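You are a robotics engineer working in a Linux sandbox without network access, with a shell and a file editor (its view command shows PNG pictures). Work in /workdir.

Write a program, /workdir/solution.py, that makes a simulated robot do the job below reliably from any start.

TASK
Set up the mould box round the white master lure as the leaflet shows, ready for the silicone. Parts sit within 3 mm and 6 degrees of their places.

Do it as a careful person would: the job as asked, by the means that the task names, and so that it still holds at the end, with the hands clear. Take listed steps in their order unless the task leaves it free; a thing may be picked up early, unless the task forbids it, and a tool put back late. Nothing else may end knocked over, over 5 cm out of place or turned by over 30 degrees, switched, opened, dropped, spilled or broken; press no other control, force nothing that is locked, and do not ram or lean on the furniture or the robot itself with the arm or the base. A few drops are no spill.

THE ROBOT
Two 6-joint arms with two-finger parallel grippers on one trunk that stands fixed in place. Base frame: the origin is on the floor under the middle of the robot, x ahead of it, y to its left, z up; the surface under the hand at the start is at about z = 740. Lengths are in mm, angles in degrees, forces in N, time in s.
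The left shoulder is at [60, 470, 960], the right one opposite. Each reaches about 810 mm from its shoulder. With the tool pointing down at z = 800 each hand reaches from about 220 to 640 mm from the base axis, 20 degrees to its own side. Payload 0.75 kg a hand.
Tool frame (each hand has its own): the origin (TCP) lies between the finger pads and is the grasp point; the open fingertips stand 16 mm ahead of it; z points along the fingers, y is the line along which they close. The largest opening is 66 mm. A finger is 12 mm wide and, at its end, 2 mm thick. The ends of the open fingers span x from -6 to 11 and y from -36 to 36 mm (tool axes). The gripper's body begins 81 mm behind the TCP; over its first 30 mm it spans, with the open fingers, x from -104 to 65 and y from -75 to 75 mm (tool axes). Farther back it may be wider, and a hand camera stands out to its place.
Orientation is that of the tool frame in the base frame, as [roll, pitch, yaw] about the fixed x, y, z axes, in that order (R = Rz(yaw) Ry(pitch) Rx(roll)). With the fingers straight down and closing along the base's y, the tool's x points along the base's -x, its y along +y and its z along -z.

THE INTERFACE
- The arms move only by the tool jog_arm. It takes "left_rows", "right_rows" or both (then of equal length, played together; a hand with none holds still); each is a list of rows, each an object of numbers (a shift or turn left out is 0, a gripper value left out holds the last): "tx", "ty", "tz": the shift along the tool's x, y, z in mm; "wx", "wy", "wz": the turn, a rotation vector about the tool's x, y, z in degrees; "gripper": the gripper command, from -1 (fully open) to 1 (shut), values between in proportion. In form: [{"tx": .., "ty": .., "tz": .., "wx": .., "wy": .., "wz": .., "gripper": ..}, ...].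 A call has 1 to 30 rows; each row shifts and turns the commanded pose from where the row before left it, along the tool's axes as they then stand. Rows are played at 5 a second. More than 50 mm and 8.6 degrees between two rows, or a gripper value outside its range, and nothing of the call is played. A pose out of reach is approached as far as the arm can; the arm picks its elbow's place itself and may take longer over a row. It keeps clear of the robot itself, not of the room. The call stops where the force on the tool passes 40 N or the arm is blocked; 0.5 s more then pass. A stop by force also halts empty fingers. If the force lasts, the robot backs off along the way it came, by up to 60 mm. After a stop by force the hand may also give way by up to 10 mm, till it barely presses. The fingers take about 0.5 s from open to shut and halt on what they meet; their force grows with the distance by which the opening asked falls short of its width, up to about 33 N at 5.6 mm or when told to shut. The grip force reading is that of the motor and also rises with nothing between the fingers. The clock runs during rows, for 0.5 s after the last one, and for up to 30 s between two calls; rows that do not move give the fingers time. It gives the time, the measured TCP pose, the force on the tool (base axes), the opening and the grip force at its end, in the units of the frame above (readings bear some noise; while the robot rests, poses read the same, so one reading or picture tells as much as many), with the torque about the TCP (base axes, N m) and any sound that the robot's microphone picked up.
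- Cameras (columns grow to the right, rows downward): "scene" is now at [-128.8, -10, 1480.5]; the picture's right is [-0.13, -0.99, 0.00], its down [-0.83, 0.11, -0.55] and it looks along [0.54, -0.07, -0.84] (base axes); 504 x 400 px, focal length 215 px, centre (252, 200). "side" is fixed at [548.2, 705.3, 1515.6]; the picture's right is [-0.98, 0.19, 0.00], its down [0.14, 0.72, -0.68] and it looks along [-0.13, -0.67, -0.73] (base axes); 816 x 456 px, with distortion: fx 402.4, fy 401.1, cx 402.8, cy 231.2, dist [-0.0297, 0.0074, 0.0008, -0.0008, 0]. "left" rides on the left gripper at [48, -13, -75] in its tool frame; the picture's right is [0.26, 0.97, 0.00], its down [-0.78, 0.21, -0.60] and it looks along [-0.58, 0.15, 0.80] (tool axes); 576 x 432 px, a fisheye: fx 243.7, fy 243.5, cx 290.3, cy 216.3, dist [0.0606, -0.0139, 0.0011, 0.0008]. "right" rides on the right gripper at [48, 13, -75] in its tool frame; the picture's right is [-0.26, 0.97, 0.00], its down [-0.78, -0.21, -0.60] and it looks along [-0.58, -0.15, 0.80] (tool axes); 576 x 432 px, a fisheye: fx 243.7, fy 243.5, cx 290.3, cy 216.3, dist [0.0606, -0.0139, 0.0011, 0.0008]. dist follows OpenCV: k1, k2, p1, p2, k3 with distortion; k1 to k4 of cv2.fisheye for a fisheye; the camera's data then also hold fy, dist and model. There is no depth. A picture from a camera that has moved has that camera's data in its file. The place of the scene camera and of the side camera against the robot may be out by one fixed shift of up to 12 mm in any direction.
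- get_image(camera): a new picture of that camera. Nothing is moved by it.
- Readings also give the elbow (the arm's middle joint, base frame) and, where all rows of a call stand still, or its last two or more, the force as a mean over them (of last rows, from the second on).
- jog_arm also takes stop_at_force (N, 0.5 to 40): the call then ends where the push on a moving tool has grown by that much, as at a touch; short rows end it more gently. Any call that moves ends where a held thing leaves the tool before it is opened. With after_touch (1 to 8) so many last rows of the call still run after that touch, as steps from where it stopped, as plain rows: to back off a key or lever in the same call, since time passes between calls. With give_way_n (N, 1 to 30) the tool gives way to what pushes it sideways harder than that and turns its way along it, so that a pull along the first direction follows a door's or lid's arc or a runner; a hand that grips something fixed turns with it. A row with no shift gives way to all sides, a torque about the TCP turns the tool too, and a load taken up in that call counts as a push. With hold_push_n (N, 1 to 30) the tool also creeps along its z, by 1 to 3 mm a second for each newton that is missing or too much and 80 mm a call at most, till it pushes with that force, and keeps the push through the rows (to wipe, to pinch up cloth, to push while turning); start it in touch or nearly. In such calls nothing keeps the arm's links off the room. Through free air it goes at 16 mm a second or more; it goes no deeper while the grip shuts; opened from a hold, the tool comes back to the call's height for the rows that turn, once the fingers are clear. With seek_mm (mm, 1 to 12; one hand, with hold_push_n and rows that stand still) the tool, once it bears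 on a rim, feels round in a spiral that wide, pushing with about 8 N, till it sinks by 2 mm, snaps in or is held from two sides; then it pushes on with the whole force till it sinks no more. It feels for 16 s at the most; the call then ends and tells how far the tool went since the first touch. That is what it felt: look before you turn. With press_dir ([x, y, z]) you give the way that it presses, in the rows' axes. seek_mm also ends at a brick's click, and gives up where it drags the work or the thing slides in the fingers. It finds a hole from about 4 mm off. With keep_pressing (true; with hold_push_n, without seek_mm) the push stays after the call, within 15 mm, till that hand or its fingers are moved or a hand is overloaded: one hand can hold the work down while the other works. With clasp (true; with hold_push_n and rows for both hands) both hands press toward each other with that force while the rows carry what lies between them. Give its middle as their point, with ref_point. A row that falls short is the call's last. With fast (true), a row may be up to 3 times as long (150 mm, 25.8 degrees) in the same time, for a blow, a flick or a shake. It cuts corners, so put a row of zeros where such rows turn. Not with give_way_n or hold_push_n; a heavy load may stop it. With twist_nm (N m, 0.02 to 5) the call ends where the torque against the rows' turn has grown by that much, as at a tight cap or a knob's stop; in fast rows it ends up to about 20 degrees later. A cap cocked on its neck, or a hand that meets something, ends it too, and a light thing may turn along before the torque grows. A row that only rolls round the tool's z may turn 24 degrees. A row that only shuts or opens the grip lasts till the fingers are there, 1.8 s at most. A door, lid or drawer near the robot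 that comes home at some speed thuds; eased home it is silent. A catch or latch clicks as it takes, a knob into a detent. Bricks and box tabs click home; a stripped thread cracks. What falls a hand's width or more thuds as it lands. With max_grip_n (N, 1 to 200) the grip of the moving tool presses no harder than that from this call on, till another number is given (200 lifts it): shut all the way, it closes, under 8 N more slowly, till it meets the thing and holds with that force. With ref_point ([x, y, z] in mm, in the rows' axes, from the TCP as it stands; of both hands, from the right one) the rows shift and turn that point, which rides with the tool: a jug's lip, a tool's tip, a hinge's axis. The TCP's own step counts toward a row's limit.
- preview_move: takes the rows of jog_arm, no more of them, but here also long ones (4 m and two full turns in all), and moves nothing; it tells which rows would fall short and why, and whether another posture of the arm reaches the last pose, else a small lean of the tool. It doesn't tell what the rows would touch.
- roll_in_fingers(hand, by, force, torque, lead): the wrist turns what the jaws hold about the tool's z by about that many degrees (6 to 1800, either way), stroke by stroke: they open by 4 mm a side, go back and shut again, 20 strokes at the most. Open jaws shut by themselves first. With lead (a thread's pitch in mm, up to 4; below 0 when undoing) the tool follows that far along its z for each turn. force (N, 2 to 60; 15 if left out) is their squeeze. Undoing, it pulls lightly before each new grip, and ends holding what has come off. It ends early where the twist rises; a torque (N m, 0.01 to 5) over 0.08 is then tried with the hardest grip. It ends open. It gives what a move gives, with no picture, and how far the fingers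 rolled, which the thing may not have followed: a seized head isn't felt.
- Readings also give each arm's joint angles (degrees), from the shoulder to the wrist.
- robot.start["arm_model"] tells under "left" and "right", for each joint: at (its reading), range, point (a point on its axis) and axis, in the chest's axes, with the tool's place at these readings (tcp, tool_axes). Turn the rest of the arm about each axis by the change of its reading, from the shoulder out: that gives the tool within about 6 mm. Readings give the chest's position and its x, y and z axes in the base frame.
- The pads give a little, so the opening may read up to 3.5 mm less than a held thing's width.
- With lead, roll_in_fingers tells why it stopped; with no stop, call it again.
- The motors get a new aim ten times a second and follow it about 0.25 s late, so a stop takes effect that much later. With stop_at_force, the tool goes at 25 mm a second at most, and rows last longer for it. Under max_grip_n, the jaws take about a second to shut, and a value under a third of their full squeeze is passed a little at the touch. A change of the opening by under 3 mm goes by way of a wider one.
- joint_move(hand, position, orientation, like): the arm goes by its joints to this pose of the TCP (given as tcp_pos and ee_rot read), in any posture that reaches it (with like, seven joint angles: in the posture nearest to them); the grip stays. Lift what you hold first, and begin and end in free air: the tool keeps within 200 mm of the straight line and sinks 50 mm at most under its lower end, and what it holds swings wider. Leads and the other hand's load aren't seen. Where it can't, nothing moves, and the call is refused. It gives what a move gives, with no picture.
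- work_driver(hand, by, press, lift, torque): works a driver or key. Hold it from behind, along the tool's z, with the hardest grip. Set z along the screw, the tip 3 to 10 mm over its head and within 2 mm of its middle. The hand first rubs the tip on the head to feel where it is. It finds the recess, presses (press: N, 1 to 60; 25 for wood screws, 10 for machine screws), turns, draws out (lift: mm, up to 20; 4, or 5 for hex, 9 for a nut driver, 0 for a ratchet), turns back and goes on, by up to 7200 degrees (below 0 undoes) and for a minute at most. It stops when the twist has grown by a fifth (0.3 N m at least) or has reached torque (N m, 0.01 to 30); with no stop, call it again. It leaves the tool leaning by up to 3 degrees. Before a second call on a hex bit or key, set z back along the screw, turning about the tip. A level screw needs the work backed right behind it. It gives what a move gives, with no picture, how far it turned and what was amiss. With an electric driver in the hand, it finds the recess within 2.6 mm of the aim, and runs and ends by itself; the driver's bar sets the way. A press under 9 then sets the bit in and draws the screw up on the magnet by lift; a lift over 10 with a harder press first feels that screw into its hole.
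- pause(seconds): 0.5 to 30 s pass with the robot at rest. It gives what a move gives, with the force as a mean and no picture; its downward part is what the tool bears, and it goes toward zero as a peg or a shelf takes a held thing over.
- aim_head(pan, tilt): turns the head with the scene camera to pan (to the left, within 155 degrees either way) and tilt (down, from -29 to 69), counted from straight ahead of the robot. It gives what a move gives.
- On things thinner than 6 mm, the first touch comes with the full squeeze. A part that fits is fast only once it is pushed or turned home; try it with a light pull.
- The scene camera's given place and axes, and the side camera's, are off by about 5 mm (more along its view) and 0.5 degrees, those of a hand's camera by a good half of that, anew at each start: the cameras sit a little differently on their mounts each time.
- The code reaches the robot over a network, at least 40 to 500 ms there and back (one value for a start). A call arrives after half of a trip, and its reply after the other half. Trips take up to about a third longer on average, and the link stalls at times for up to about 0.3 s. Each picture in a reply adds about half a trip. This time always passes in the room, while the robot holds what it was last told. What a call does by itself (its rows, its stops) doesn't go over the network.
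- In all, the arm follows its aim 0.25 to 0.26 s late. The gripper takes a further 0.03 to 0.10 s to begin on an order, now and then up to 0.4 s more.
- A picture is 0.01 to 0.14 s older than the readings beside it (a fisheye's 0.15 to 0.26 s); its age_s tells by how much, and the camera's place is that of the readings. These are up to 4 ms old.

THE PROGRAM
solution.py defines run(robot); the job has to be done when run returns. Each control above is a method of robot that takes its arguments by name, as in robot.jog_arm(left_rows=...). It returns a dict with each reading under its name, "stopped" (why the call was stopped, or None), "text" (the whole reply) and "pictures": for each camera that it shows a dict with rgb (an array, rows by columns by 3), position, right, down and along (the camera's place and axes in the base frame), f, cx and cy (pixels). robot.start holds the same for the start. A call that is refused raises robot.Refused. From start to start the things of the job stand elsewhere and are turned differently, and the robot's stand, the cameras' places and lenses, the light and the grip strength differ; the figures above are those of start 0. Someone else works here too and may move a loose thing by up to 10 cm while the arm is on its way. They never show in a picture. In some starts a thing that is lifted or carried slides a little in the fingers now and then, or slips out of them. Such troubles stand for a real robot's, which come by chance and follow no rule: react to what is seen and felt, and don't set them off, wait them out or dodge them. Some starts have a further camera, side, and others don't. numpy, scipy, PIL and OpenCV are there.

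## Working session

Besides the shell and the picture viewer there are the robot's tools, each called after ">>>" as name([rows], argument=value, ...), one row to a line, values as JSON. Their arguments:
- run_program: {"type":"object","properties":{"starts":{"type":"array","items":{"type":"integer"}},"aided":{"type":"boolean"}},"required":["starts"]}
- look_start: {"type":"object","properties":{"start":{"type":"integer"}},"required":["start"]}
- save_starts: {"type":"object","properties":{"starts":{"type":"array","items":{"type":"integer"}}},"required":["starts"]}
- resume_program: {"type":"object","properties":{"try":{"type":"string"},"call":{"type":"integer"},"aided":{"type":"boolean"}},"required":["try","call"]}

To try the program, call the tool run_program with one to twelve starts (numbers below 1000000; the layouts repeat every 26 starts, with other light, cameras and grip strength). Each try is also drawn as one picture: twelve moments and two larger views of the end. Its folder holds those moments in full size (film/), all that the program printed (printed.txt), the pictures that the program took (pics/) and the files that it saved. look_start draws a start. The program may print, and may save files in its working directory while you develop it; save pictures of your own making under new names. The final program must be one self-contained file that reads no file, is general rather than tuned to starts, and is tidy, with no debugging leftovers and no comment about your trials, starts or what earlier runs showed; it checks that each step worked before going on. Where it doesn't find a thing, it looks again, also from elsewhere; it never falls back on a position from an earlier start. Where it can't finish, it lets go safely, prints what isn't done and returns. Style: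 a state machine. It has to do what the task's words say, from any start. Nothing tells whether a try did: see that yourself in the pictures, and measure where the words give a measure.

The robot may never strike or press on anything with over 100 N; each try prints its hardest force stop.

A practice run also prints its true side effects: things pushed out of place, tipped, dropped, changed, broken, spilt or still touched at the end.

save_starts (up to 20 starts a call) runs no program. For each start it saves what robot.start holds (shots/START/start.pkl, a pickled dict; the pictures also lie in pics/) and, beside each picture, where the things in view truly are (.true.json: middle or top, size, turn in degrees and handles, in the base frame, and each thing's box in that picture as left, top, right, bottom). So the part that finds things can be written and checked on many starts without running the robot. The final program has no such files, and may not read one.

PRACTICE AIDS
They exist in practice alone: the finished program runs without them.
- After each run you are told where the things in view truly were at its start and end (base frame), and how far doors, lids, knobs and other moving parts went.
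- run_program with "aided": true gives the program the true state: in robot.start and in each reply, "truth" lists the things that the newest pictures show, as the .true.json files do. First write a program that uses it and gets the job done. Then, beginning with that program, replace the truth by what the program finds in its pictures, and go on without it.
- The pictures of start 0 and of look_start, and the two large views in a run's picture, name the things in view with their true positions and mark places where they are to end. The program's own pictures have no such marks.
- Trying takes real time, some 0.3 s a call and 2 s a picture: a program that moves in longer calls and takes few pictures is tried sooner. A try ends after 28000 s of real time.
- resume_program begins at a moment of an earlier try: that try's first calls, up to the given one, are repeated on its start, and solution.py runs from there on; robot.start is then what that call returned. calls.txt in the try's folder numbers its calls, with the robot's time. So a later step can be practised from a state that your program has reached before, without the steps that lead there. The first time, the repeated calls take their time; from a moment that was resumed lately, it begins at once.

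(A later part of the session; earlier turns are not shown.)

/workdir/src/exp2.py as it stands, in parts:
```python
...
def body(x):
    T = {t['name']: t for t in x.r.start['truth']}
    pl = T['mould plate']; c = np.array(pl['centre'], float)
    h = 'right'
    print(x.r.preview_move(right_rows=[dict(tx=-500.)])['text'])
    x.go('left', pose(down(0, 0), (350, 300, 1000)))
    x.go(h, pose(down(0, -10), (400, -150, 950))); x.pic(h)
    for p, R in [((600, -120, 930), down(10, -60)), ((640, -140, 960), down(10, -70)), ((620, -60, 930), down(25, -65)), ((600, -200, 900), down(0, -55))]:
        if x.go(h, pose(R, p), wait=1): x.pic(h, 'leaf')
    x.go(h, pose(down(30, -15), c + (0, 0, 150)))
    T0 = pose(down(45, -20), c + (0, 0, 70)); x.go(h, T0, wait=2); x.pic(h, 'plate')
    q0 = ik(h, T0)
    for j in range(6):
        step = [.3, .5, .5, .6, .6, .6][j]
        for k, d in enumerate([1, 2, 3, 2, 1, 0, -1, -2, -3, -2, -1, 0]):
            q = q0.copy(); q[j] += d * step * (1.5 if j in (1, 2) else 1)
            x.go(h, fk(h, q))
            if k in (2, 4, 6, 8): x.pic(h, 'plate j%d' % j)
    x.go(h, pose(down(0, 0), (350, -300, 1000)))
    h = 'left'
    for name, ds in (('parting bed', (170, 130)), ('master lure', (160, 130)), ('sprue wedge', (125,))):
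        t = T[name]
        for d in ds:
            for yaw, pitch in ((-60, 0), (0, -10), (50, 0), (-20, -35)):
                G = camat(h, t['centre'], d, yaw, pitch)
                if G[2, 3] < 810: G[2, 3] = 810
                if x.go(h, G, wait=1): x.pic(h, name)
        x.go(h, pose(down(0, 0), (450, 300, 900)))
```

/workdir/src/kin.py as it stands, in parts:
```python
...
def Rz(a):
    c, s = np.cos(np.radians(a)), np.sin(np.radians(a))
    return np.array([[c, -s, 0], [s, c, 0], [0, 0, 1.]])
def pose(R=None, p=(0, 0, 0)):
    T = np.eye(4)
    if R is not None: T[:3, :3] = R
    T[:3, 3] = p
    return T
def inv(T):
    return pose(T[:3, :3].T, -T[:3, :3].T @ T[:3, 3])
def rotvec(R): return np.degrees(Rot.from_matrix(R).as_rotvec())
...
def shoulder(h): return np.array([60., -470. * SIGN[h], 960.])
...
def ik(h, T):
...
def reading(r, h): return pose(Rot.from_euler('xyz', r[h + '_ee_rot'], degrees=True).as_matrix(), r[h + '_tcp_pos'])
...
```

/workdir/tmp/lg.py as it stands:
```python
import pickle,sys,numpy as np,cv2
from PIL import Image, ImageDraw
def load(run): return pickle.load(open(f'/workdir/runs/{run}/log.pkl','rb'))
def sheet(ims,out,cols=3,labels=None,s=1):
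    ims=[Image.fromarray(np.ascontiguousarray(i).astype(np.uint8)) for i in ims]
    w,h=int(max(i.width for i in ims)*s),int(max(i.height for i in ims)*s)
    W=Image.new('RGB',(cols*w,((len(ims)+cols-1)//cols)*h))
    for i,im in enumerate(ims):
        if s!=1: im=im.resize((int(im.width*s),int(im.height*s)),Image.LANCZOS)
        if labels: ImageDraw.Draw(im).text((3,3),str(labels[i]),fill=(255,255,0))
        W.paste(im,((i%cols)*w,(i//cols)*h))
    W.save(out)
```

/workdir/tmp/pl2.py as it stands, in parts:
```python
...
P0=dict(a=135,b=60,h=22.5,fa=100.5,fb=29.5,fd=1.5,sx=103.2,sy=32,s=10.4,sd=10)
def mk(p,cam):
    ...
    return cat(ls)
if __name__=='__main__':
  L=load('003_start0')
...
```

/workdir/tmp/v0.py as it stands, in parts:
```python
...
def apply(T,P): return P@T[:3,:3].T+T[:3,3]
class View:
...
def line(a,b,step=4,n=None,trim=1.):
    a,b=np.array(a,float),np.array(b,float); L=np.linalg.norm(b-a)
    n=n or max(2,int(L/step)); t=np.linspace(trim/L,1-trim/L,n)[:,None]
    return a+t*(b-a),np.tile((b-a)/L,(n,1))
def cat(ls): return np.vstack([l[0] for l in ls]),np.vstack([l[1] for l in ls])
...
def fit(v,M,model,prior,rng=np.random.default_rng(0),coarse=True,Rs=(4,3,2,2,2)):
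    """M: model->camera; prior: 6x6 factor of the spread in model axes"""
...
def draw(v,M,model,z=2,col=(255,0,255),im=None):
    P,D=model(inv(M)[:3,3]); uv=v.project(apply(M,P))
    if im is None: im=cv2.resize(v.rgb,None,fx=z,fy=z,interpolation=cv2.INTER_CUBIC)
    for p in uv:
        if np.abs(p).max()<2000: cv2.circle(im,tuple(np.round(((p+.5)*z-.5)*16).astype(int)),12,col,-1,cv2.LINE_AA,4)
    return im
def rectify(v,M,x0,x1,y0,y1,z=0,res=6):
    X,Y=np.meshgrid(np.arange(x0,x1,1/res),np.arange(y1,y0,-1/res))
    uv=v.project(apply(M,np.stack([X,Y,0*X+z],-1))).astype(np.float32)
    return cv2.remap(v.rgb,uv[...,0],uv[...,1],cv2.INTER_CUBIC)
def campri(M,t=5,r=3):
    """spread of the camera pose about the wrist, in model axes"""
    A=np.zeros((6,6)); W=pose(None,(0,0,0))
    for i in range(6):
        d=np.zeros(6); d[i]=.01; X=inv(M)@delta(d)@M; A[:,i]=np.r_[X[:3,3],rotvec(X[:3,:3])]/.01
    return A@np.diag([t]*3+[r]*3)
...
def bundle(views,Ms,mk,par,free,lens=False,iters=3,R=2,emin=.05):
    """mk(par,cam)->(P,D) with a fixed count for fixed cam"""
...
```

View /workdir/tmp/a.png

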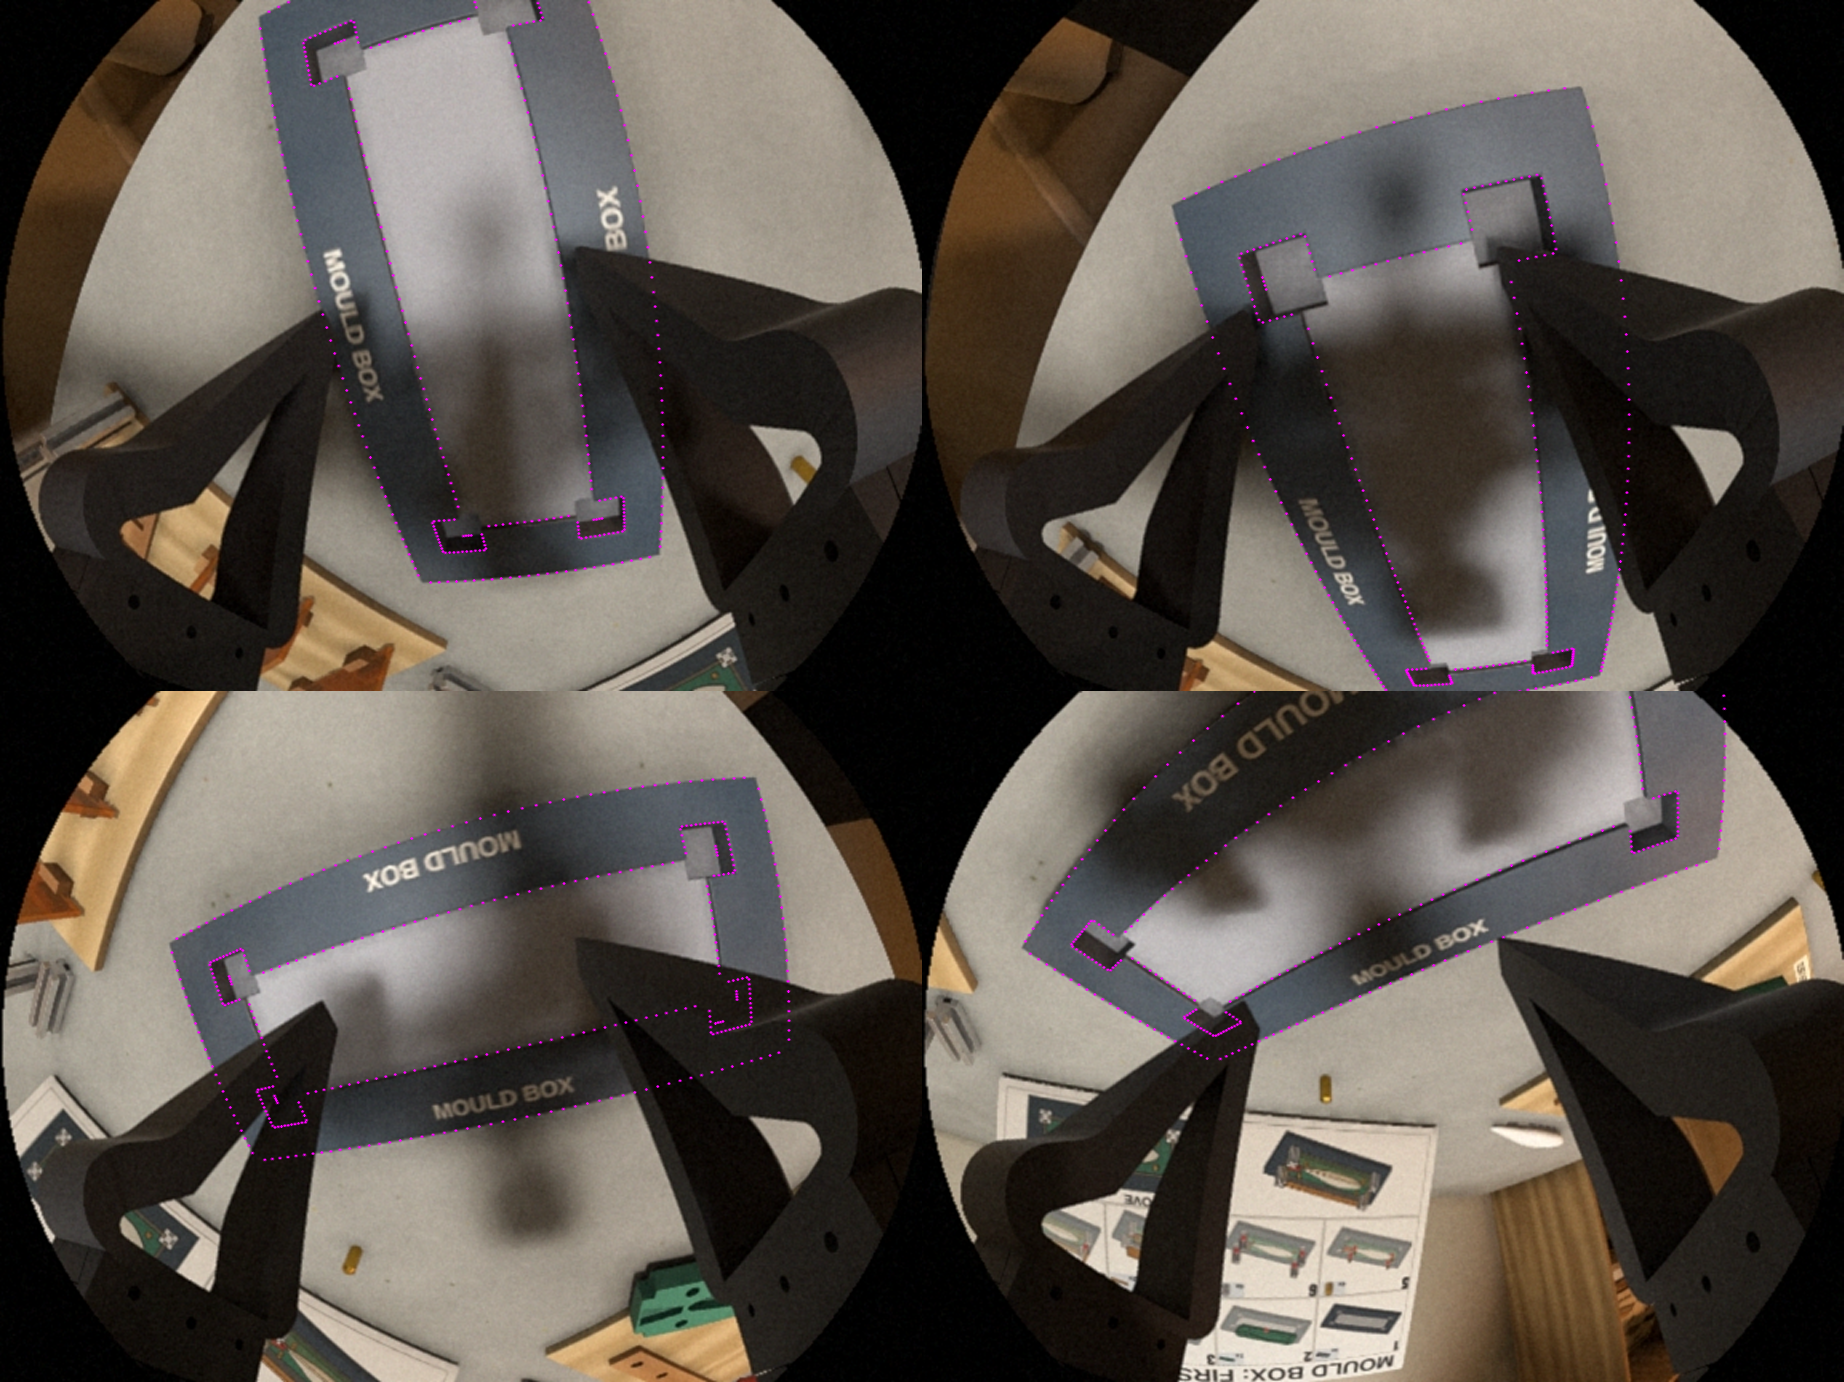

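```bash
cd /workdir/tmp; cat > bl.py <<'E'
from pl2 import *
P0.update(fa=100.4,fb=29.4,fd=2.3,sx=103,s=10.5,sd=11)
for run,W in(('004_start0',pose(Rz(149),(434,-88,762.5))),('004_start6',pose(Rz(-101),(505,-82,762.5)))):
    ref=None
    for i,e in enumerate(load(run)):
        if e['kind']!='pic' or not e['tag'].startswith('plate'): continue
        v=View(e['pic']); M=inv(v.T)@W; M,q=fit(v,M,lambda c:mk(P0,c),campri(M))
        Tr=reading(e['r'],'right'); X=inv(Tr)@v.T
        if ref is None: X0=X
        Tt=W@inv(M)@inv(X0); qt=ik('right',Tt); qr=ik('right',Tr); qc=ik('right',e['cmd'])
        if ref is None: ref=(qt-qr,qr); print(qr,qt-qr)
        print(i,e['tag'],'%.2f'%q,'read',qr-ref[1],'true-read',qt-qr-ref[0],Tt[:3,3]-Tr[:3,3],rotvec(Tt[:3,:3]@Tr[:3,:3].T))
E
python3 bl.py
```

```text
[45.99 33.62 88.91 -0.81 36.87  1.67] [ 0.44  0.34  0.85 -0.78 -1.71  1.55]
13 plate 0.98 read [0. 0. 0. 0. 0. 0.] true-read [0. 0. 0. 0. 0. 0.] [-2.18  1.6  -5.76] [ 0.34 -0.44 -0.55]
17 plate j0 0.99 read [ 0.48  0.06  0.39  0.01 -0.45 -0.31] true-read [-0.1  -0.03  0.06  0.07 -0.04 -0.04] [-1.8   0.87 -5.78] [ 0.38 -0.4  -0.65]
20 plate j0 0.99 read [ 0.05  0.08  0.44  0.44 -0.13 -0.77] true-read [ 0.12 -0.02  0.05 -0.07 -0.11  0.1 ] [-2.86  2.29 -5.7 ] [ 0.37 -0.51 -0.48]
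23 plate j0 0.97 read [-0.46  0.16  0.32  0.33  0.02 -0.78] true-read [ 0.06 -0.06  0.13  0.18 -0.14 -0.17] [-2.99  2.08 -5.72] [ 0.44 -0.43 -0.43]
26 plate j0 0.98 read [-1.03  0.1   0.75  0.48 -0.35 -0.88] true-read [-0.04  0.   -0.01  0.3  -0.11 -0.33] [-2.05  2.04 -5.55] [ 0.5  -0.44 -0.46]
33 plate j1 0.99 read [-0.36  1.9   0.73  0.24 -0.73 -0.52] true-read [-0.08 -0.2  -0.    0.27  0.07 -0.27] [-1.96  1.51 -3.95] [ 0.49 -0.46 -0.52]
36 plate j1 0.98 read [-0.43  2.09  0.6   0.23 -0.2  -0.76] true-read [-0.03 -0.1   0.18  0.17 -0.34 -0.1 ] [-2.21  1.6  -5.44] [ 0.56 -0.57 -0.58]
39 plate j1 0.96 read [-0.39  1.57  0.64  0.31 -0.51 -0.7 ] true-read [-0.05  0.21  0.03  0.31  0.09 -0.26] [-3.17  0.78 -7.94] [ 0.19 -0.11 -0.54]
42 plate j1 0.99 read [-0.41  0.14  0.68  0.64 -0.32 -0.99] true-read [-0.02  0.14  0.03  0.05 -0.03 -0.07] [-2.37  1.15 -7.12] [ 0.24 -0.34 -0.55]
49 plate j2 0.99 read [-0.34  0.14  2.66  0.17 -0.61 -0.63] true-read [-0.06 -0.06  0.09  0.17 -0.18 -0.09] [-1.99  1.38 -5.4 ] [ 0.5  -0.49 -0.62]
52 plate j2 0.98 read [-0.37  0.12  1.81  0.3  -0.34 -0.67] true-read [-0.02 -0.01  0.22  0.12 -0.12 -0.08] [-2.94  0.77 -6.68] [ 0.3  -0.34 -0.57]
55 plate j2 0.98 read [-0.39  0.24 -0.11  0.29  0.07 -0.69] true-read [-0.04 -0.11  0.37  0.1  -0.19 -0.14] [-3.06  0.45 -6.62] [ 0.3  -0.36 -0.51]
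58 plate j2 0.97 read [-0.37  0.19 -0.97  0.25 -0.52 -0.64] true-read [-0.02 -0.01 -0.    0.06  0.23 -0.07] [-2.56  1.12 -5.96] [ 0.21 -0.26 -0.54]
65 plate j3 0.99 read [-0.31  0.24  0.49  1.79 -0.45 -0.78] true-read [-0.04 -0.04  0.    0.12  0.01 -0.2 ] [-1.99  1.41 -5.36] [ 0.35 -0.45 -0.51]
68 plate j3 0.99 read [-0.32  0.21  0.55  1.31 -0.37 -0.97] true-read [-0.02 -0.   -0.01  0.14 -0.   -0.09] [-2.19  1.6  -5.67] [ 0.38 -0.39 -0.59]
71 plate j3 0.99 read [-0.34  0.27  0.45 -0.4  -0.22 -0.36] true-read [-0.02 -0.04  0.13  0.22 -0.14 -0.14] [-2.56  1.57 -5.9 ] [ 0.47 -0.38 -0.55]
74 plate j3 0.97 read [-0.34  0.3   0.5  -1.22 -0.3  -0.55] true-read [-0.04 -0.06  0.12  0.19 -0.07 -0.12] [-2.58  1.39 -5.78] [ 0.44 -0.36 -0.54]
81 plate j4 0.97 read [-0.35  0.34  0.57  0.05  1.09 -0.27] true-read [-0.01 -0.08  0.15  0.17 -0.14 -0.09] [-2.52  1.49 -5.67] [ 0.44 -0.44 -0.58]
84 plate j4 0.98 read [-0.34  0.33  0.59  0.23  0.67 -0.78] true-read [-0.02 -0.07  0.14  0.15 -0.15 -0.14] [-2.4   1.47 -5.73] [ 0.43 -0.46 -0.53]
87 plate j4 0.99 read [-0.34  0.33  0.61  0.49 -0.45 -0.89] true-read [-0.03 -0.02  0.02  0.1   0.01 -0.07] [-2.25  1.4  -5.69] [ 0.36 -0.39 -0.58]
90 plate j4 1.00 read [-0.35  0.35  0.58  0.18 -1.63 -0.74] true-read [-0.02 -0.02  0.02  0.08  0.21 -0.05] [-2.76  1.05 -5.85] [ 0.23 -0.25 -0.56]
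97 plate j5 1.00 read [-0.33  0.36  0.61  0.28 -0.48  1.26] true-read [-0.04  0.01  0.03  0.13 -0.09 -0.24] [-2.06  1.54 -5.83] [ 0.39 -0.47 -0.44]
100 plate j5 0.98 read [-0.33  0.41  0.61  0.07 -0.52  0.39] true-read [-0.04 -0.02  0.03  0.25 -0.04 -0.14] [-2.31  1.62 -5.64] [ 0.47 -0.35 -0.6 ]
103 plate j5 0.99 read [-0.33  0.45  0.49  0.05 -0.04 -0.91] true-read [-0.05 -0.05  0.11  0.17 -0.06  0.01] [-2.37  1.19 -5.82] [ 0.42 -0.35 -0.7 ]
106 plate j5 0.98 read [-0.34  0.45  0.52  0.23 -0.19 -2.48] true-read [-0.05 -0.08  0.15  0.07 -0.07  0.11] [-2.33  0.96 -5.76] [ 0.4  -0.38 -0.75]
[40.88 44.34 69.63  1.58 45.76 -5.25] [-1.37 -0.29  0.88  3.85 -0.72  0.18]
13 plate 0.99 read [0. 0. 0. 0. 0. 0.] true-read [0. 0. 0. 0. 0. 0.] [ 2.1  -4.46 -0.88] [ 2.79  2.2  -3.15]
17 plate j0 0.99 read [ 0.46  0.06  0.39 -0.03  0.05 -0.03] true-read [ 0.01  0.01 -0.03  0.02  0.04 -0.03] [ 1.96 -4.24 -0.86] [ 2.75  2.23 -3.14]
20 plate j0 1.00 read [ 0.16  0.04  0.75  0.12  0.02 -0.24] true-read [ 0.    0.    0.05  0.06 -0.1  -0.06] [ 1.95 -4.24 -1.05] [ 2.82  2.18 -3.18]
23 plate j0 1.00 read [-0.43  0.1   1.05  0.26 -0.23 -0.33] true-read [-0.   -0.02  0.07  0.05 -0.05 -0.1 ] [ 1.83 -4.44 -0.93] [ 2.79  2.16 -3.16]
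26 plate j0 1.00 read [-1.24  0.06  1.12  0.21 -0.27 -0.5 ] true-read [ 0.04  0.02  0.   -0.06 -0.04  0.05] [ 1.82 -4.24 -1.04] [ 2.78  2.08 -3.21]
33 plate j1 1.00 read [-0.54  1.33  1.45  0.16 -0.47 -0.41] true-read [ 0.    0.1  -0.15  0.1   0.09 -0.09] [ 1.99 -4.01 -1.02] [ 2.76  2.18 -3.27]
36 plate j1 1.00 read [-0.56  1.37  1.71  0.16 -0.67 -0.43] true-read [ 0.01  0.06 -0.14  0.13  0.16 -0.15] [ 1.73 -4.   -0.78] [ 2.74  2.22 -3.24]
39 plate j1 0.98 read [-0.41  1.23  1.57  0.01 -0.1  -0.09] true-read [-0.07  0.02 -0.02  0.2   0.   -0.3 ] [ 2.03 -4.43 -0.91] [ 2.81  2.17 -3.2 ]
42 plate j1 1.00 read [-0.41 -0.58  1.53  0.3  -0.12 -0.15] true-read [ 0.03  0.01 -0.04 -0.04 -0.02  0.06] [ 2.05 -4.07 -0.69] [ 2.8   2.11 -3.23]
49 plate j2 0.97 read [-0.36 -0.62  3.83  0.21 -0.69 -0.28] true-read [ 0.01  0.09 -0.18  0.05  0.24 -0.03] [ 1.64 -4.13 -0.94] [ 2.66  2.26 -3.33]
52 plate j2 1.00 read [-0.39 -0.6   2.82  0.3  -0.19 -0.45] true-read [ 0.05  0.14 -0.34 -0.06  0.4   0.23] [ 1.74 -3.83 -0.73] [ 2.64  2.32 -3.4 ]
55 plate j2 1.00 read [-0.39 -0.6   1.71  0.31 -0.39 -0.43] true-read [ 0.01  0.04 -0.07  0.04 -0.01 -0.06] [ 2.14 -4.09 -0.86] [ 2.81  2.14 -3.17]
58 plate j2 0.95 read [-0.37 -0.54 -0.15  0.23 -0.2  -0.39] true-read [-0.03 -0.01  0.06  0.17 -0.1  -0.14] [ 2.15 -4.44 -1.  ] [ 2.93  2.22 -3.09]
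65 plate j3 0.99 read [-0.39 -0.42  1.01  1.78 -0.18 -0.4 ] true-read [ 0.06 -0.07  0.19 -0.03 -0.17 -0.01] [ 1.67 -4.18 -0.81] [ 2.79  2.11 -3.15]
68 plate j3 1.00 read [-0.36 -0.44  1.15  1.04 -0.44 -0.34] true-read [ 0.01  0.    0.04  0.11 -0.03 -0.15] [ 1.87 -4.23 -0.92] [ 2.82  2.2  -3.11]
71 plate j3 1.00 read [-0.38 -0.38  1.13  0.09 -0.24 -0.34] true-read [ 0.02 -0.04  0.12  0.01 -0.12  0.01] [ 1.71 -4.38 -1.06] [ 2.81  2.14 -3.19]
74 plate j3 0.99 read [-0.37 -0.39  1.25 -1.32 -0.37 -0.48] true-read [ 0.02 -0.02  0.04 -0.1  -0.07 -0.  ] [ 1.9  -4.61 -1.12] [ 2.74  2.08 -3.13]
81 plate j4 1.00 read [-0.31 -0.32  1.25  0.3   1.19 -0.53] true-read [-0.03  0.07 -0.18  0.13  0.22 -0.11] [ 1.89 -4.04 -0.67] [ 2.78  2.3  -3.18]
84 plate j4 0.99 read [-0.34 -0.26  1.12  0.28  0.46 -0.54] true-read [-0.01 -0.    0.05  0.07 -0.07 -0.09] [ 1.89 -4.3  -0.98] [ 2.82  2.17 -3.17]
87 plate j4 1.00 read [-0.36 -0.28  1.21  0.27 -0.41 -0.55] true-read [ 0.05  0.03 -0.05 -0.02  0.03  0.01] [ 1.82 -4.03 -0.85] [ 2.76  2.16 -3.16]
90 plate j4 0.99 read [-0.34 -0.28  1.2   0.36 -2.11 -0.58] true-read [ 0.06  0.05 -0.03 -0.05 -0.04  0.02] [ 2.16 -4.34 -1.11] [ 2.76  2.12 -3.15]
97 plate j5 1.00 read [-0.35 -0.23  1.5   0.13 -0.36  0.87] true-read [ 0.    0.03 -0.03  0.07 -0.01 -0.07] [ 1.93 -4.2  -0.99] [ 2.8   2.18 -3.19]
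100 plate j5 0.99 read [-0.34 -0.18  1.45  0.22 -0.35  0.34] true-read [ 0.    0.02 -0.05  0.04  0.03 -0.07] [ 2.03 -4.25 -0.77] [ 2.78  2.16 -3.18]
103 plate j5 1.00 read [-0.36 -0.18  1.48  0.32 -0.38 -0.79] true-read [-0.02  0.05 -0.12  0.12  0.11 -0.18] [ 2.1  -4.24 -0.71] [ 2.79  2.21 -3.13]
106 plate j5 0.99 read [-0.35 -0.16  1.42  0.39 -0.25 -2.15] true-read [ 0.02  0.08 -0.24  0.01  0.23  0.09] [ 2.12 -4.   -0.55] [ 2.75  2.25 -3.29]
```

```bash
cd /workdir/tmp; cat > bd1.py <<'E'
from v0 import *
P0=dict(a=100,b=29,h=16,nx=92.5,ny=21.5)
def outl(p,cam):
    ls=[]
    for s in(1,-1):
        ls+=[line((-90,s*p['b'],0),(90,s*p['b'],0),n=45),line((s*p['a'],-20,0),(s*p['a'],20,0),n=12)]
        if s*cam[1]>40: ls.append(line((-90,s*p['b'],-p['h']),(90,s*p['b'],-p['h']),n=45))
        if s*cam[0]>110: ls.append(line((s*p['a'],-20,-p['h']),(s*p['a'],20,-p['h']),n=12))
        for t in(1,-1): ls+=[line((s*p['nx'],t*22.5,0),(s*p['nx'],t*28.5,0),n=4),line((s*93.5,t*p['ny'],0),(s*99.5,t*p['ny'],0),n=4)]
    return cat(ls)
def data():
    out=[]
    for run,W in(('004_start0',pose(Rz(-38),(428,194,765))),('004_start6',pose(Rz(76),(340,263,765)))):
        for e in load(run):
            if e['kind']=='pic' and e['tag']=='parting bed':
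                v=View(e['pic']); M=inv(v.T)@W; M,q=fit(v,M,lambda c:outl(P0,c),campri(M,6,4)); 
                if q>.6: out.append((v,M))
                print('%.2f'%q,end=' ')
    return out
if __name__=='__main__':
    D=data(); pickle.dump(D,open('bed.pkl','wb'))
    p,Ms=bundle([d[0] for d in D],[d[1] for d in D],outl,P0,['b','h','nx','ny'])
    ims=[rectify(d[0],M,-105,105,-34,34,res=9) for d,M in zip(D,Ms)]
    med=np.median(np.array(ims),0).astype(np.uint8)
    for im in (med,):
        for x in range(-100,101,10): cv2.line(im,((x+105)*9,0),((x+105)*9,25),(255,255,0)); cv2.putText(im,str(x),((x+105)*9+2,20),0,.45,(255,255,0))
    sheet([med,ims[1]],'a.png',1)
E
python3 bd1.py
```

```text
1.00 0.95 0.84 0.97 0.72 0.75 0.93 0.93 0.95 0.89 0.98 0.37 0.90 0.89 0.95 0.98 med res 0.087 b=29.03(0.02) h=15.43(0.08) nx=92.13(0.04) ny=21.05(0.03) 
```

View /workdir/tmp/a.png

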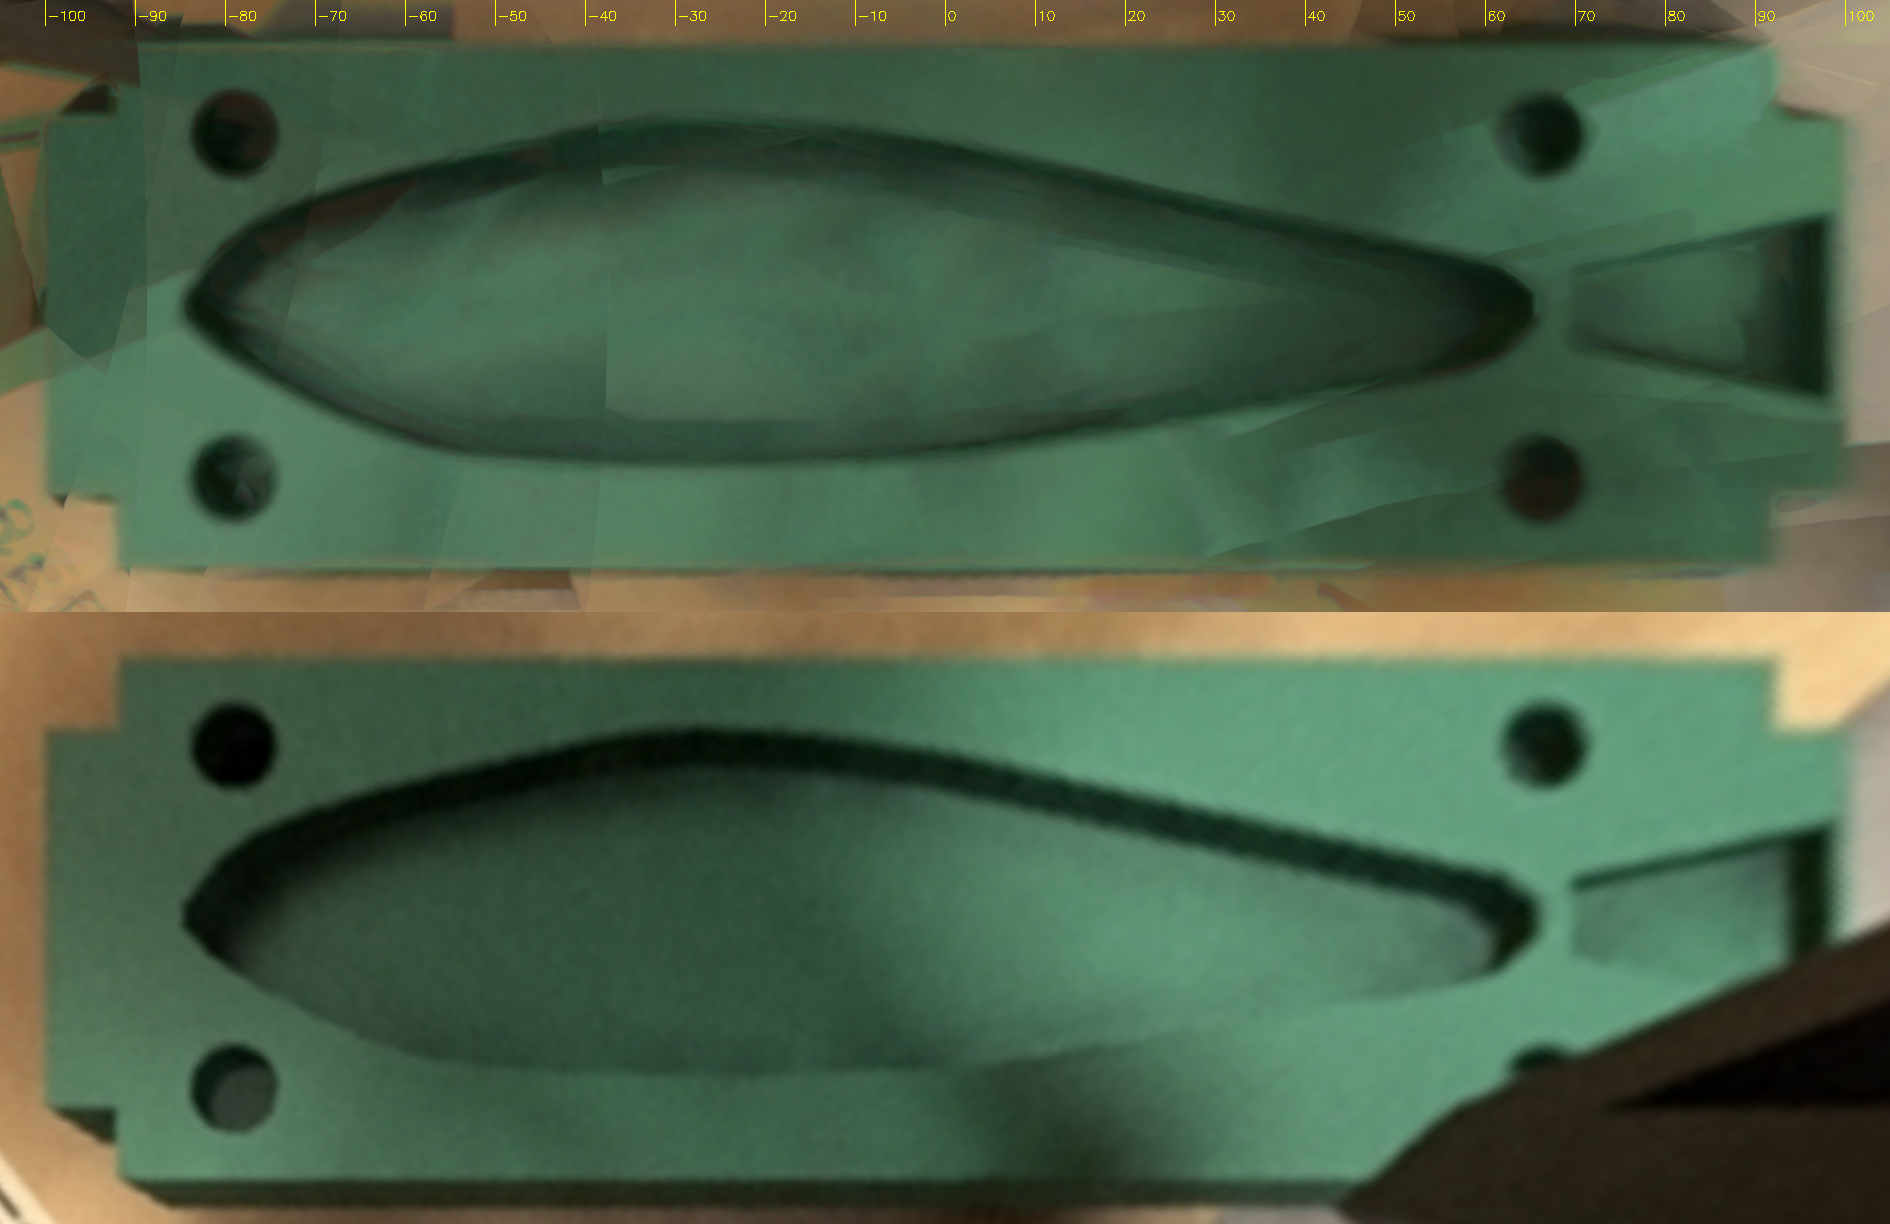

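```bash
cd /workdir/tmp; cat > bd2.py <<'E'
from bd1 import *
D=pickle.load(open('bed.pkl','rb'))
XS=[-83,-80,-76,-70,-62,-54,-45,-35,-25,-12,0,15,30,45,58,62,65]
UP=[2.5,6.5,9.8,12.5,15.2,17.2,19.3,20.8,21,20,18,14.5,11,8,5.2,4,1.5]
DN=[-2.5,-5,-7.5,-11,-14.8,-16.5,-17,-17.3,-17.3,-17,-16,-14,-11.5,-9.3,-7.2,-5.5,-2.5]
P0=dict(a=100,b=29,h=16,nx=92.1,ny=21.05,hx0=-79,hx1=66.4,hy=19,hr=4.9,wx0=69.5,wx1=98.5,wy0=4.5,wy1=10.5,wd=5,cd=9,hd=8)
for i in range(len(XS)): P0['u%d'%i]=UP[i]; P0['d%d'%i]=DN[i]
def circle(c,r,n=20,a=None):
    a=np.arange(n)*2*np.pi/n if a is None else a
    return np.array(c)+r*np.c_[np.cos(a),np.sin(a),0*a],np.c_[-np.sin(a),np.cos(a),0*a]
def mk(p,cam):
    ls=[outl(p,cam)]
    for t in(1,-1):
        for k in('hx0','hx1'):
            ls.append(circle((p[k],t*p['hy'],0),p['hr']))
            d=np.array([P0[k],t*19])-cam[:2]
            if .25<np.linalg.norm(d)/cam[2]<.7: ls.append(circle((p[k],t*p['hy'],-p['hd']),p['hr'],a=np.arctan2(d[1],d[0])+np.linspace(-.6,.6,5)))
        ls.append(line((p['wx0'],t*p['wy0'],0),(p['wx1'],t*p['wy1'],0),n=12))
    ls+=[line((p['wx0'],-4,0),(p['wx0'],4,0),n=4),line((p['wx1'],-10,0),(p['wx1'],10,0),n=8)]
    if .3<(98-cam[0])/cam[2]<1.5 and abs(cam[1])<cam[2]*.6: ls.append(line((p['wx1'],-5,-p['wd']),(p['wx1'],5,-p['wd']),n=6))
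    for k,t in(('u',1),('d',-1)):
        for i in range(len(XS)-1):
            n=max(2,(XS[i+1]-XS[i])//3)
            ls.append(line((XS[i],p[k+str(i)],0),(XS[i+1],p[k+str(i+1)],0),n=n,trim=.6))
            if 5<=i<=11 and .25<(18-t*cam[1])/cam[2]<1.3: ls.append(line((XS[i],p[k+str(i)],-p['cd']),(XS[i+1],p[k+str(i+1)],-p['cd']),n=n,trim=.6))
    return cat(ls)
V=[d[0] for d in D]; Ms=[d[1] for d in D]
fr=[k for k in P0 if k not in('a','b')]
p,Ms=bundle(V,Ms,mk,P0,fr,iters=4,R=4)
p,Ms=bundle(V,Ms,mk,p,fr,iters=4,R=2)
sheet([draw(V[i],Ms[i],lambda c:mk(p,c),z=2)[:520] for i in(1,5,7,12)],'a.png',2,s=.8)
E
python3 bd2.py | tail -1
```

```text
med res 0.130 h=15.34(0.07) nx=92.09(0.03) ny=21.00(0.03) hx0=-78.97(0.03) hx1=66.22(0.04) hy=19.00(0.02) hr=4.66(0.01) wx0=69.15(0.07) wx1=98.49(0.05) wy0=4.67(0.04) wy1=10.60(0.04) wd=5.78(0.09) cd=7.47(0.04) hd=7.04(0.09) u0=3.49(0.14) d0=-2.82(0.14) u1=7.22(0.09) d1=-5.45(0.08) u2=9.94(0.07) d2=-7.80(0.07) u3=12.33(0.07) d3=-11.02(0.07) u4=14.74(0.07) d4=-14.35(0.06) u5=16.59(0.06) d5=-16.40(0.06) u6=18.63(0.06) d6=-17.05(0.05) u7=20.63(0.05) d7=-17.48(0.05) u8=21.21(0.05) d8=-17.58(0.05) u9=20.11(0.05) d9=-17.24(0.04) u10=18.42(0.04) d10=-16.75(0.05) u11=15.18(0.04) d11=-14.56(0.04) u12=11.80(0.05) d12=-12.03(0.04) u13=8.46(0.05) d13=-9.60(0.05) u14=5.48(0.06) d14=-7.05(0.06) u15=4.22(0.09) d15=-5.41(0.09) u16=1.80(0.14) d16=-2.37(0.16) 
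```

View /workdir/tmp/a.png

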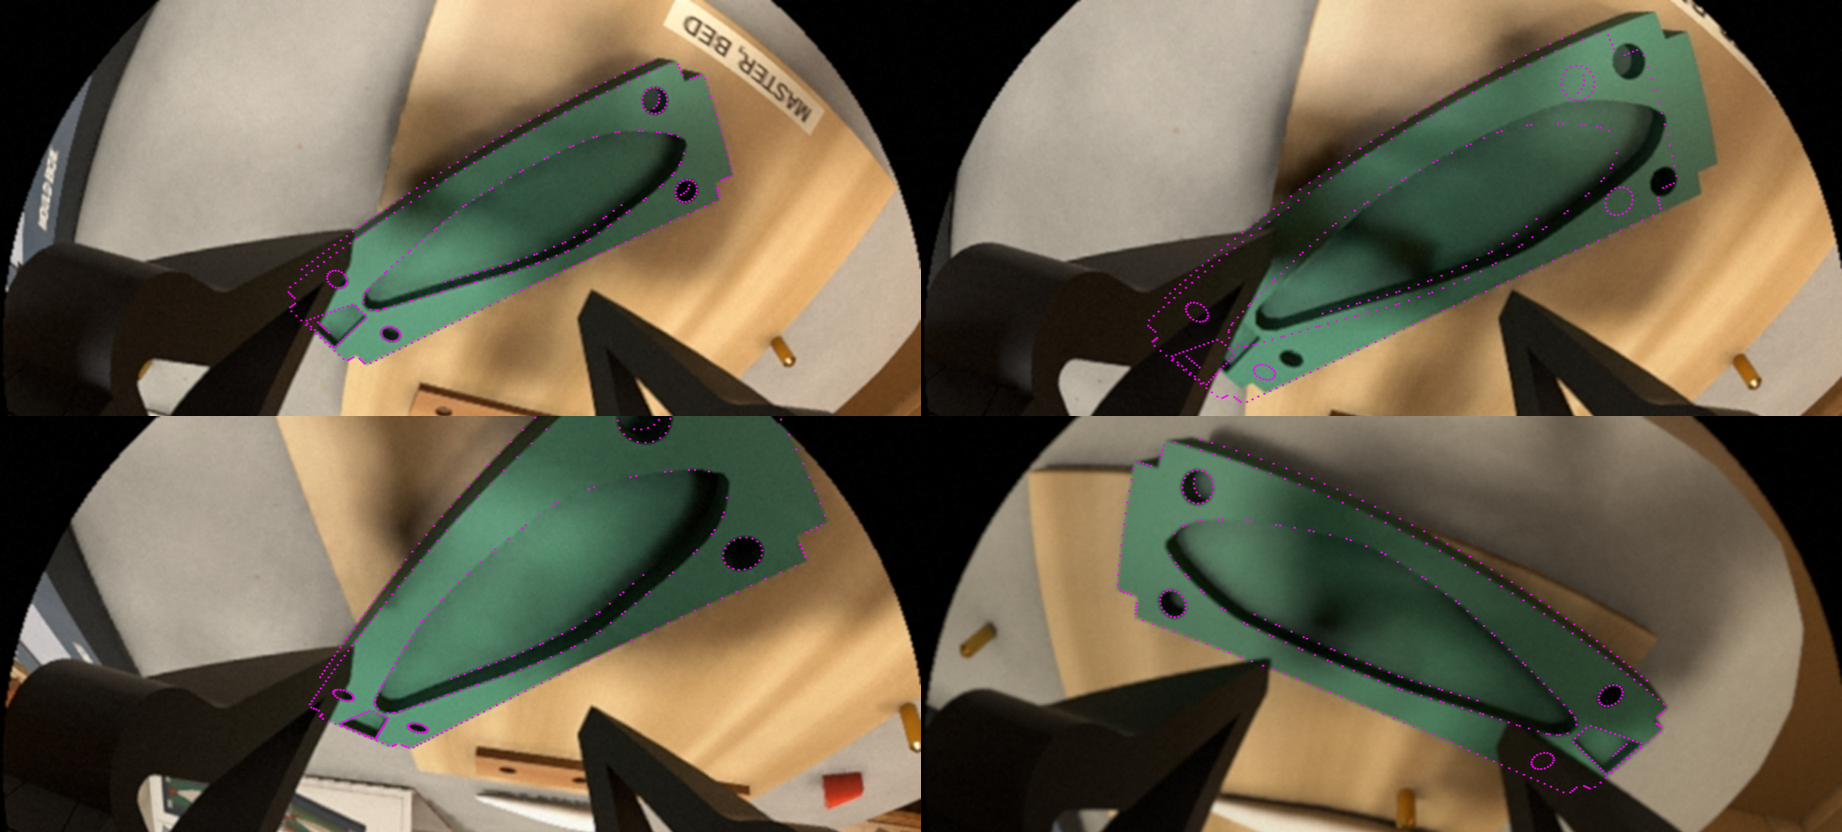

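```bash
cd /workdir/tmp; cat > reach.py <<'E'
from v0 import *
import json
def truth(s):
    T={}
    for c in ['side','scene','left','right']:
        for t in json.load(open(f'/workdir/shots/{s}/pics/000_{c}.true.json'))['things']: T[(t['name'],tuple(t['centre']))]=t
    return list(T.values())
def mint(h,p,dirs,dmax=598):
    for t in range(0,75,2):
        for a in dirs:
            z=Rz(a)@np.array([np.sin(np.radians(t)),0,-np.cos(np.radians(t))])
            if np.linalg.norm(p-z*200-shoulder(h))<dmax and np.linalg.norm(p+(0,0,40)-z*200-shoulder(h))<dmax: return t
    return 99
if __name__=='__main__':
  for s in range(26):
    T=truth(s); pl=[t for t in T if t['name']=='mould plate'][0]; y=pl['yaw']; y=(y+0)%180; W=pose(Rz(y),(*pl['centre'][:2],762))
    def f(p,dirs): 
        return '%2d/%2d'%tuple(mint(h,apply(W,np.array(p,float)),[y+d for d in dirs]) for h in('left','right'))
    X=[0,180];Y=[90,270];A=range(0,360,15)
    print('%2d'%s,'(%d,%d,%3d)'%(*pl['centre'][:2],y),'bed',f((0,0,20),X),'| wedge',f((84,0,30),X+Y),f((-84,0,30),X+Y),'| peg',*[f((a,b,35),A) for a in(75,-75) for b in(19,-19)],'| post',*[f((a,b,45),X+Y) for a in(103,-103) for b in(32,-32)],'| long',f((0,32,45),X),f((0,-32,45),X),'| short',f((103,0,45),Y),f((-103,0,45),Y))
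E
python3 reach.py | sed 's/99/--/g'
```

```text
 0 (434,-88,149) bed 26/ 0 | wedge  2/ 0 60/ 0 | peg  6/ 0  2/ 0 50/ 0 44/ 0 | post  2/ 0  0/ 0 --/ 0 60/ 2 | long 32/ 0 22/ 0 | short  0/ 0 --/ 0
 1 (462,-120, 92) bed 48/ 0 | wedge 20/ 0 --/ 0 | peg 14/ 0 22/ 2 62/ 0 --/ 0 | post  8/ 0 22/14 --/ 0 --/ 0 | long 38/ 0 62/ 0 | short 20/ 6 --/ 0
 2 (412,-71,124) bed 16/ 0 | wedge  0/ 0 42/ 0 | peg  0/ 0  0/ 0 40/ 0 40/ 0 | post  0/ 0  0/ 2 50/ 0 50/ 0 | long 16/ 0 16/ 0 | short  0/ 0 --/ 0
 3 (483,-45, 72) bed 56/ 2 | wedge 12/28 56/ 0 | peg  6/20 16/24 30/ 0 42/ 0 | post  0/28 18/40 50/ 0 --/ 0 | long 28/ 0 --/ 8 | short  8/-- --/ 0
 4 (496,-111, 90) bed 68/ 0 | wedge 28/12 --/ 0 | peg 18/ 4 26/12 70/ 0 --/ 0 | post 14/10 34/28 --/ 0 --/ 0 | long 46/ 0 --/ 0 | short 26/20 --/ 0
 5 (346,-80, 85) bed 10/ 0 | wedge  0/ 0 34/ 0 | peg  0/ 0  0/ 0 24/ 0 30/ 0 | post  0/ 0  0/ 0 36/ 0 50/ 0 | long  4/ 0 18/ 0 | short  0/ 0 --/ 0
 6 (505,-82, 79) bed --/ 0 | wedge 24/24 --/ 0 | peg 16/14 26/20 50/ 0 66/ 0 | post 12/24 30/38 --/ 0 --/ 0 | long 48/ 0 --/ 8 | short 20/-- --/ 0
 7 (490,-22, 88) bed 26/12 | wedge  2/36 58/ 0 | peg  0/22  8/30 32/ 0 40/ 0 | post  0/34  6/60 50/ 0 --/ 0 | long 16/ 4 38/22 | short  0/-- --/ 0
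 8 (472,-35, 87) bed 24/ 2 | wedge  0/28 56/ 0 | peg  0/16  6/24 32/ 0 40/ 0 | post  0/26  6/44 48/ 0 --/ 0 | long 16/ 0 36/12 | short  0/-- --/ 0
 9 (457,-42,150) bed 18/ 0 | wedge  0/ 0 44/ 6 | peg  0/ 0  0/ 0 40/ 0 36/10 | post  0/ 0  0/ 4 62/ 0 48/18 | long 22/ 0 14/-- | short  0/ 0 --/ 8
10 (481,-106,177) bed --/ 0 | wedge 26/ 0 --/10 | peg 28/ 0 18/ 0 70/ 4 50/10 | post 32/ 0 14/ 0 --/10 --/26 | long --/ 0 54/ 0 | short 22/ 0 --/22
11 (514,-61, 85) bed 58/ 8 | wedge 20/32 --/ 0 | peg 12/20 22/26 46/ 0 60/ 0 | post  6/30 24/52 --/ 0 --/ 0 | long 38/ 0 --/18 | short 16/-- --/ 0
12 (474,8,153) bed  8/-- | wedge  0/ 8 34/20 | peg  0/ 2  0/14 32/14 28/24 | post  0/ 0  0/18 46/14 36/34 | long 14/12  6/-- | short  0/ 8 --/24
13 (470,-71, --) bed 30/ 0 | wedge  6/12 70/ 0 | peg  4/ 4 10/12 46/ 0 54/ 0 | post  0/10  6/28 66/ 0 --/ 0 | long 24/ 0 38/ 4 | short  0/20 --/ 0
14 (485,-75,122) bed 30/ 0 | wedge  6/ 4 68/ 0 | peg  8/ 0  8/ 8 58/ 0 62/ 0 | post  0/ 0  2/16 --/ 0 --/ 4 | long 30/ 0 32/-- | short  0/ 6 --/ 0
15 (469,-62, 93) bed 28/ 0 | wedge  4/18 68/ 0 | peg  2/ 8 10/16 40/ 0 48/ 0 | post  0/16  8/36 60/ 0 --/ 0 | long 22/ 0 38/ 6 | short  0/28 --/ 0
16 (467,-28, 90) bed 20/ 4 | wedge  0/28 48/ 0 | peg  0/16  4/24 30/ 0 38/ 0 | post  0/26  0/46 44/ 0 --/ 0 | long 12/ 0 30/14 | short  0/56 --/ 0
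17 (439,-3,154) bed  4/10 | wedge  0/ 0 30/10 | peg  0/ 0  0/ 6 26/ 4 22/14 | post  0/ 0  0/ 8 42/ 4 32/22 | long 10/ 0  2/-- | short  0/ 0 --/14
18 (530,-31, 75) bed --/18 | wedge 18/44 --/ 0 | peg 12/32 22/38 38/ 0 48/ 0 | post  6/44 24/72 68/ 0 --/ 0 | long 44/12 --/26 | short 16/-- --/ 0
19 (471,-55, 88) bed 30/ 0 | wedge  6/22 --/ 0 | peg  2/12 10/18 38/ 0 46/ 0 | post  0/20 10/38 58/ 0 --/ 0 | long 22/ 0 42/ 6 | short  0/40 --/ 0
20 (476,-175, 90) bed --/ 0 | wedge 42/ 0 --/ 0 | peg 30/ 0 38/ 0 --/ 0 --/ 0 | post 28/ 0 48/ 4 --/ 0 --/ 0 | long --/ 0 --/ 0 | short 58/ 0 --/ 0
21 (473,-37,149) bed 20/ 6 | wedge  0/ 0 48/10 | peg  0/ 0  0/ 4 44/ 4 38/14 | post  0/ 0  0/ 8 66/ 4 50/22 | long 24/ 0 16/-- | short  0/ 0 --/12
22 (538,-122, 98) bed --/ 0 | wedge 36/16 --/ 0 | peg 28/ 8 36/16 --/ 0 --/ 0 | post 24/12 42/30 --/ 0 --/ 0 | long 64/ 0 --/20 | short 52/20 --/ 0
23 (498,-54, 96) bed 34/ 6 | wedge  8/28 --/ 0 | peg  6/14 12/22 46/ 0 54/ 0 | post  0/24 12/46 --/ 0 --/ 0 | long 26/ 0 44/20 | short  4/36 --/ 0
24 (552,-60, 57) bed --/14 | wedge 34/42 58/ 0 | peg 30/34 42/38 42/ 0 58/ 0 | post 24/44 46/54 46/ 0 --/ 0 | long --/12 --/18 | short 34/-- 62/ 0
25 (504,-94,103) bed 44/ 0 | wedge 18/12 --/ 0 | peg 14/ 4 20/14 --/ 0 --/ 0 | post  8/ 8 18/26 --/ 0 --/ 0 | long 38/ 0 52/14 | short 22/16 --/ 0
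```

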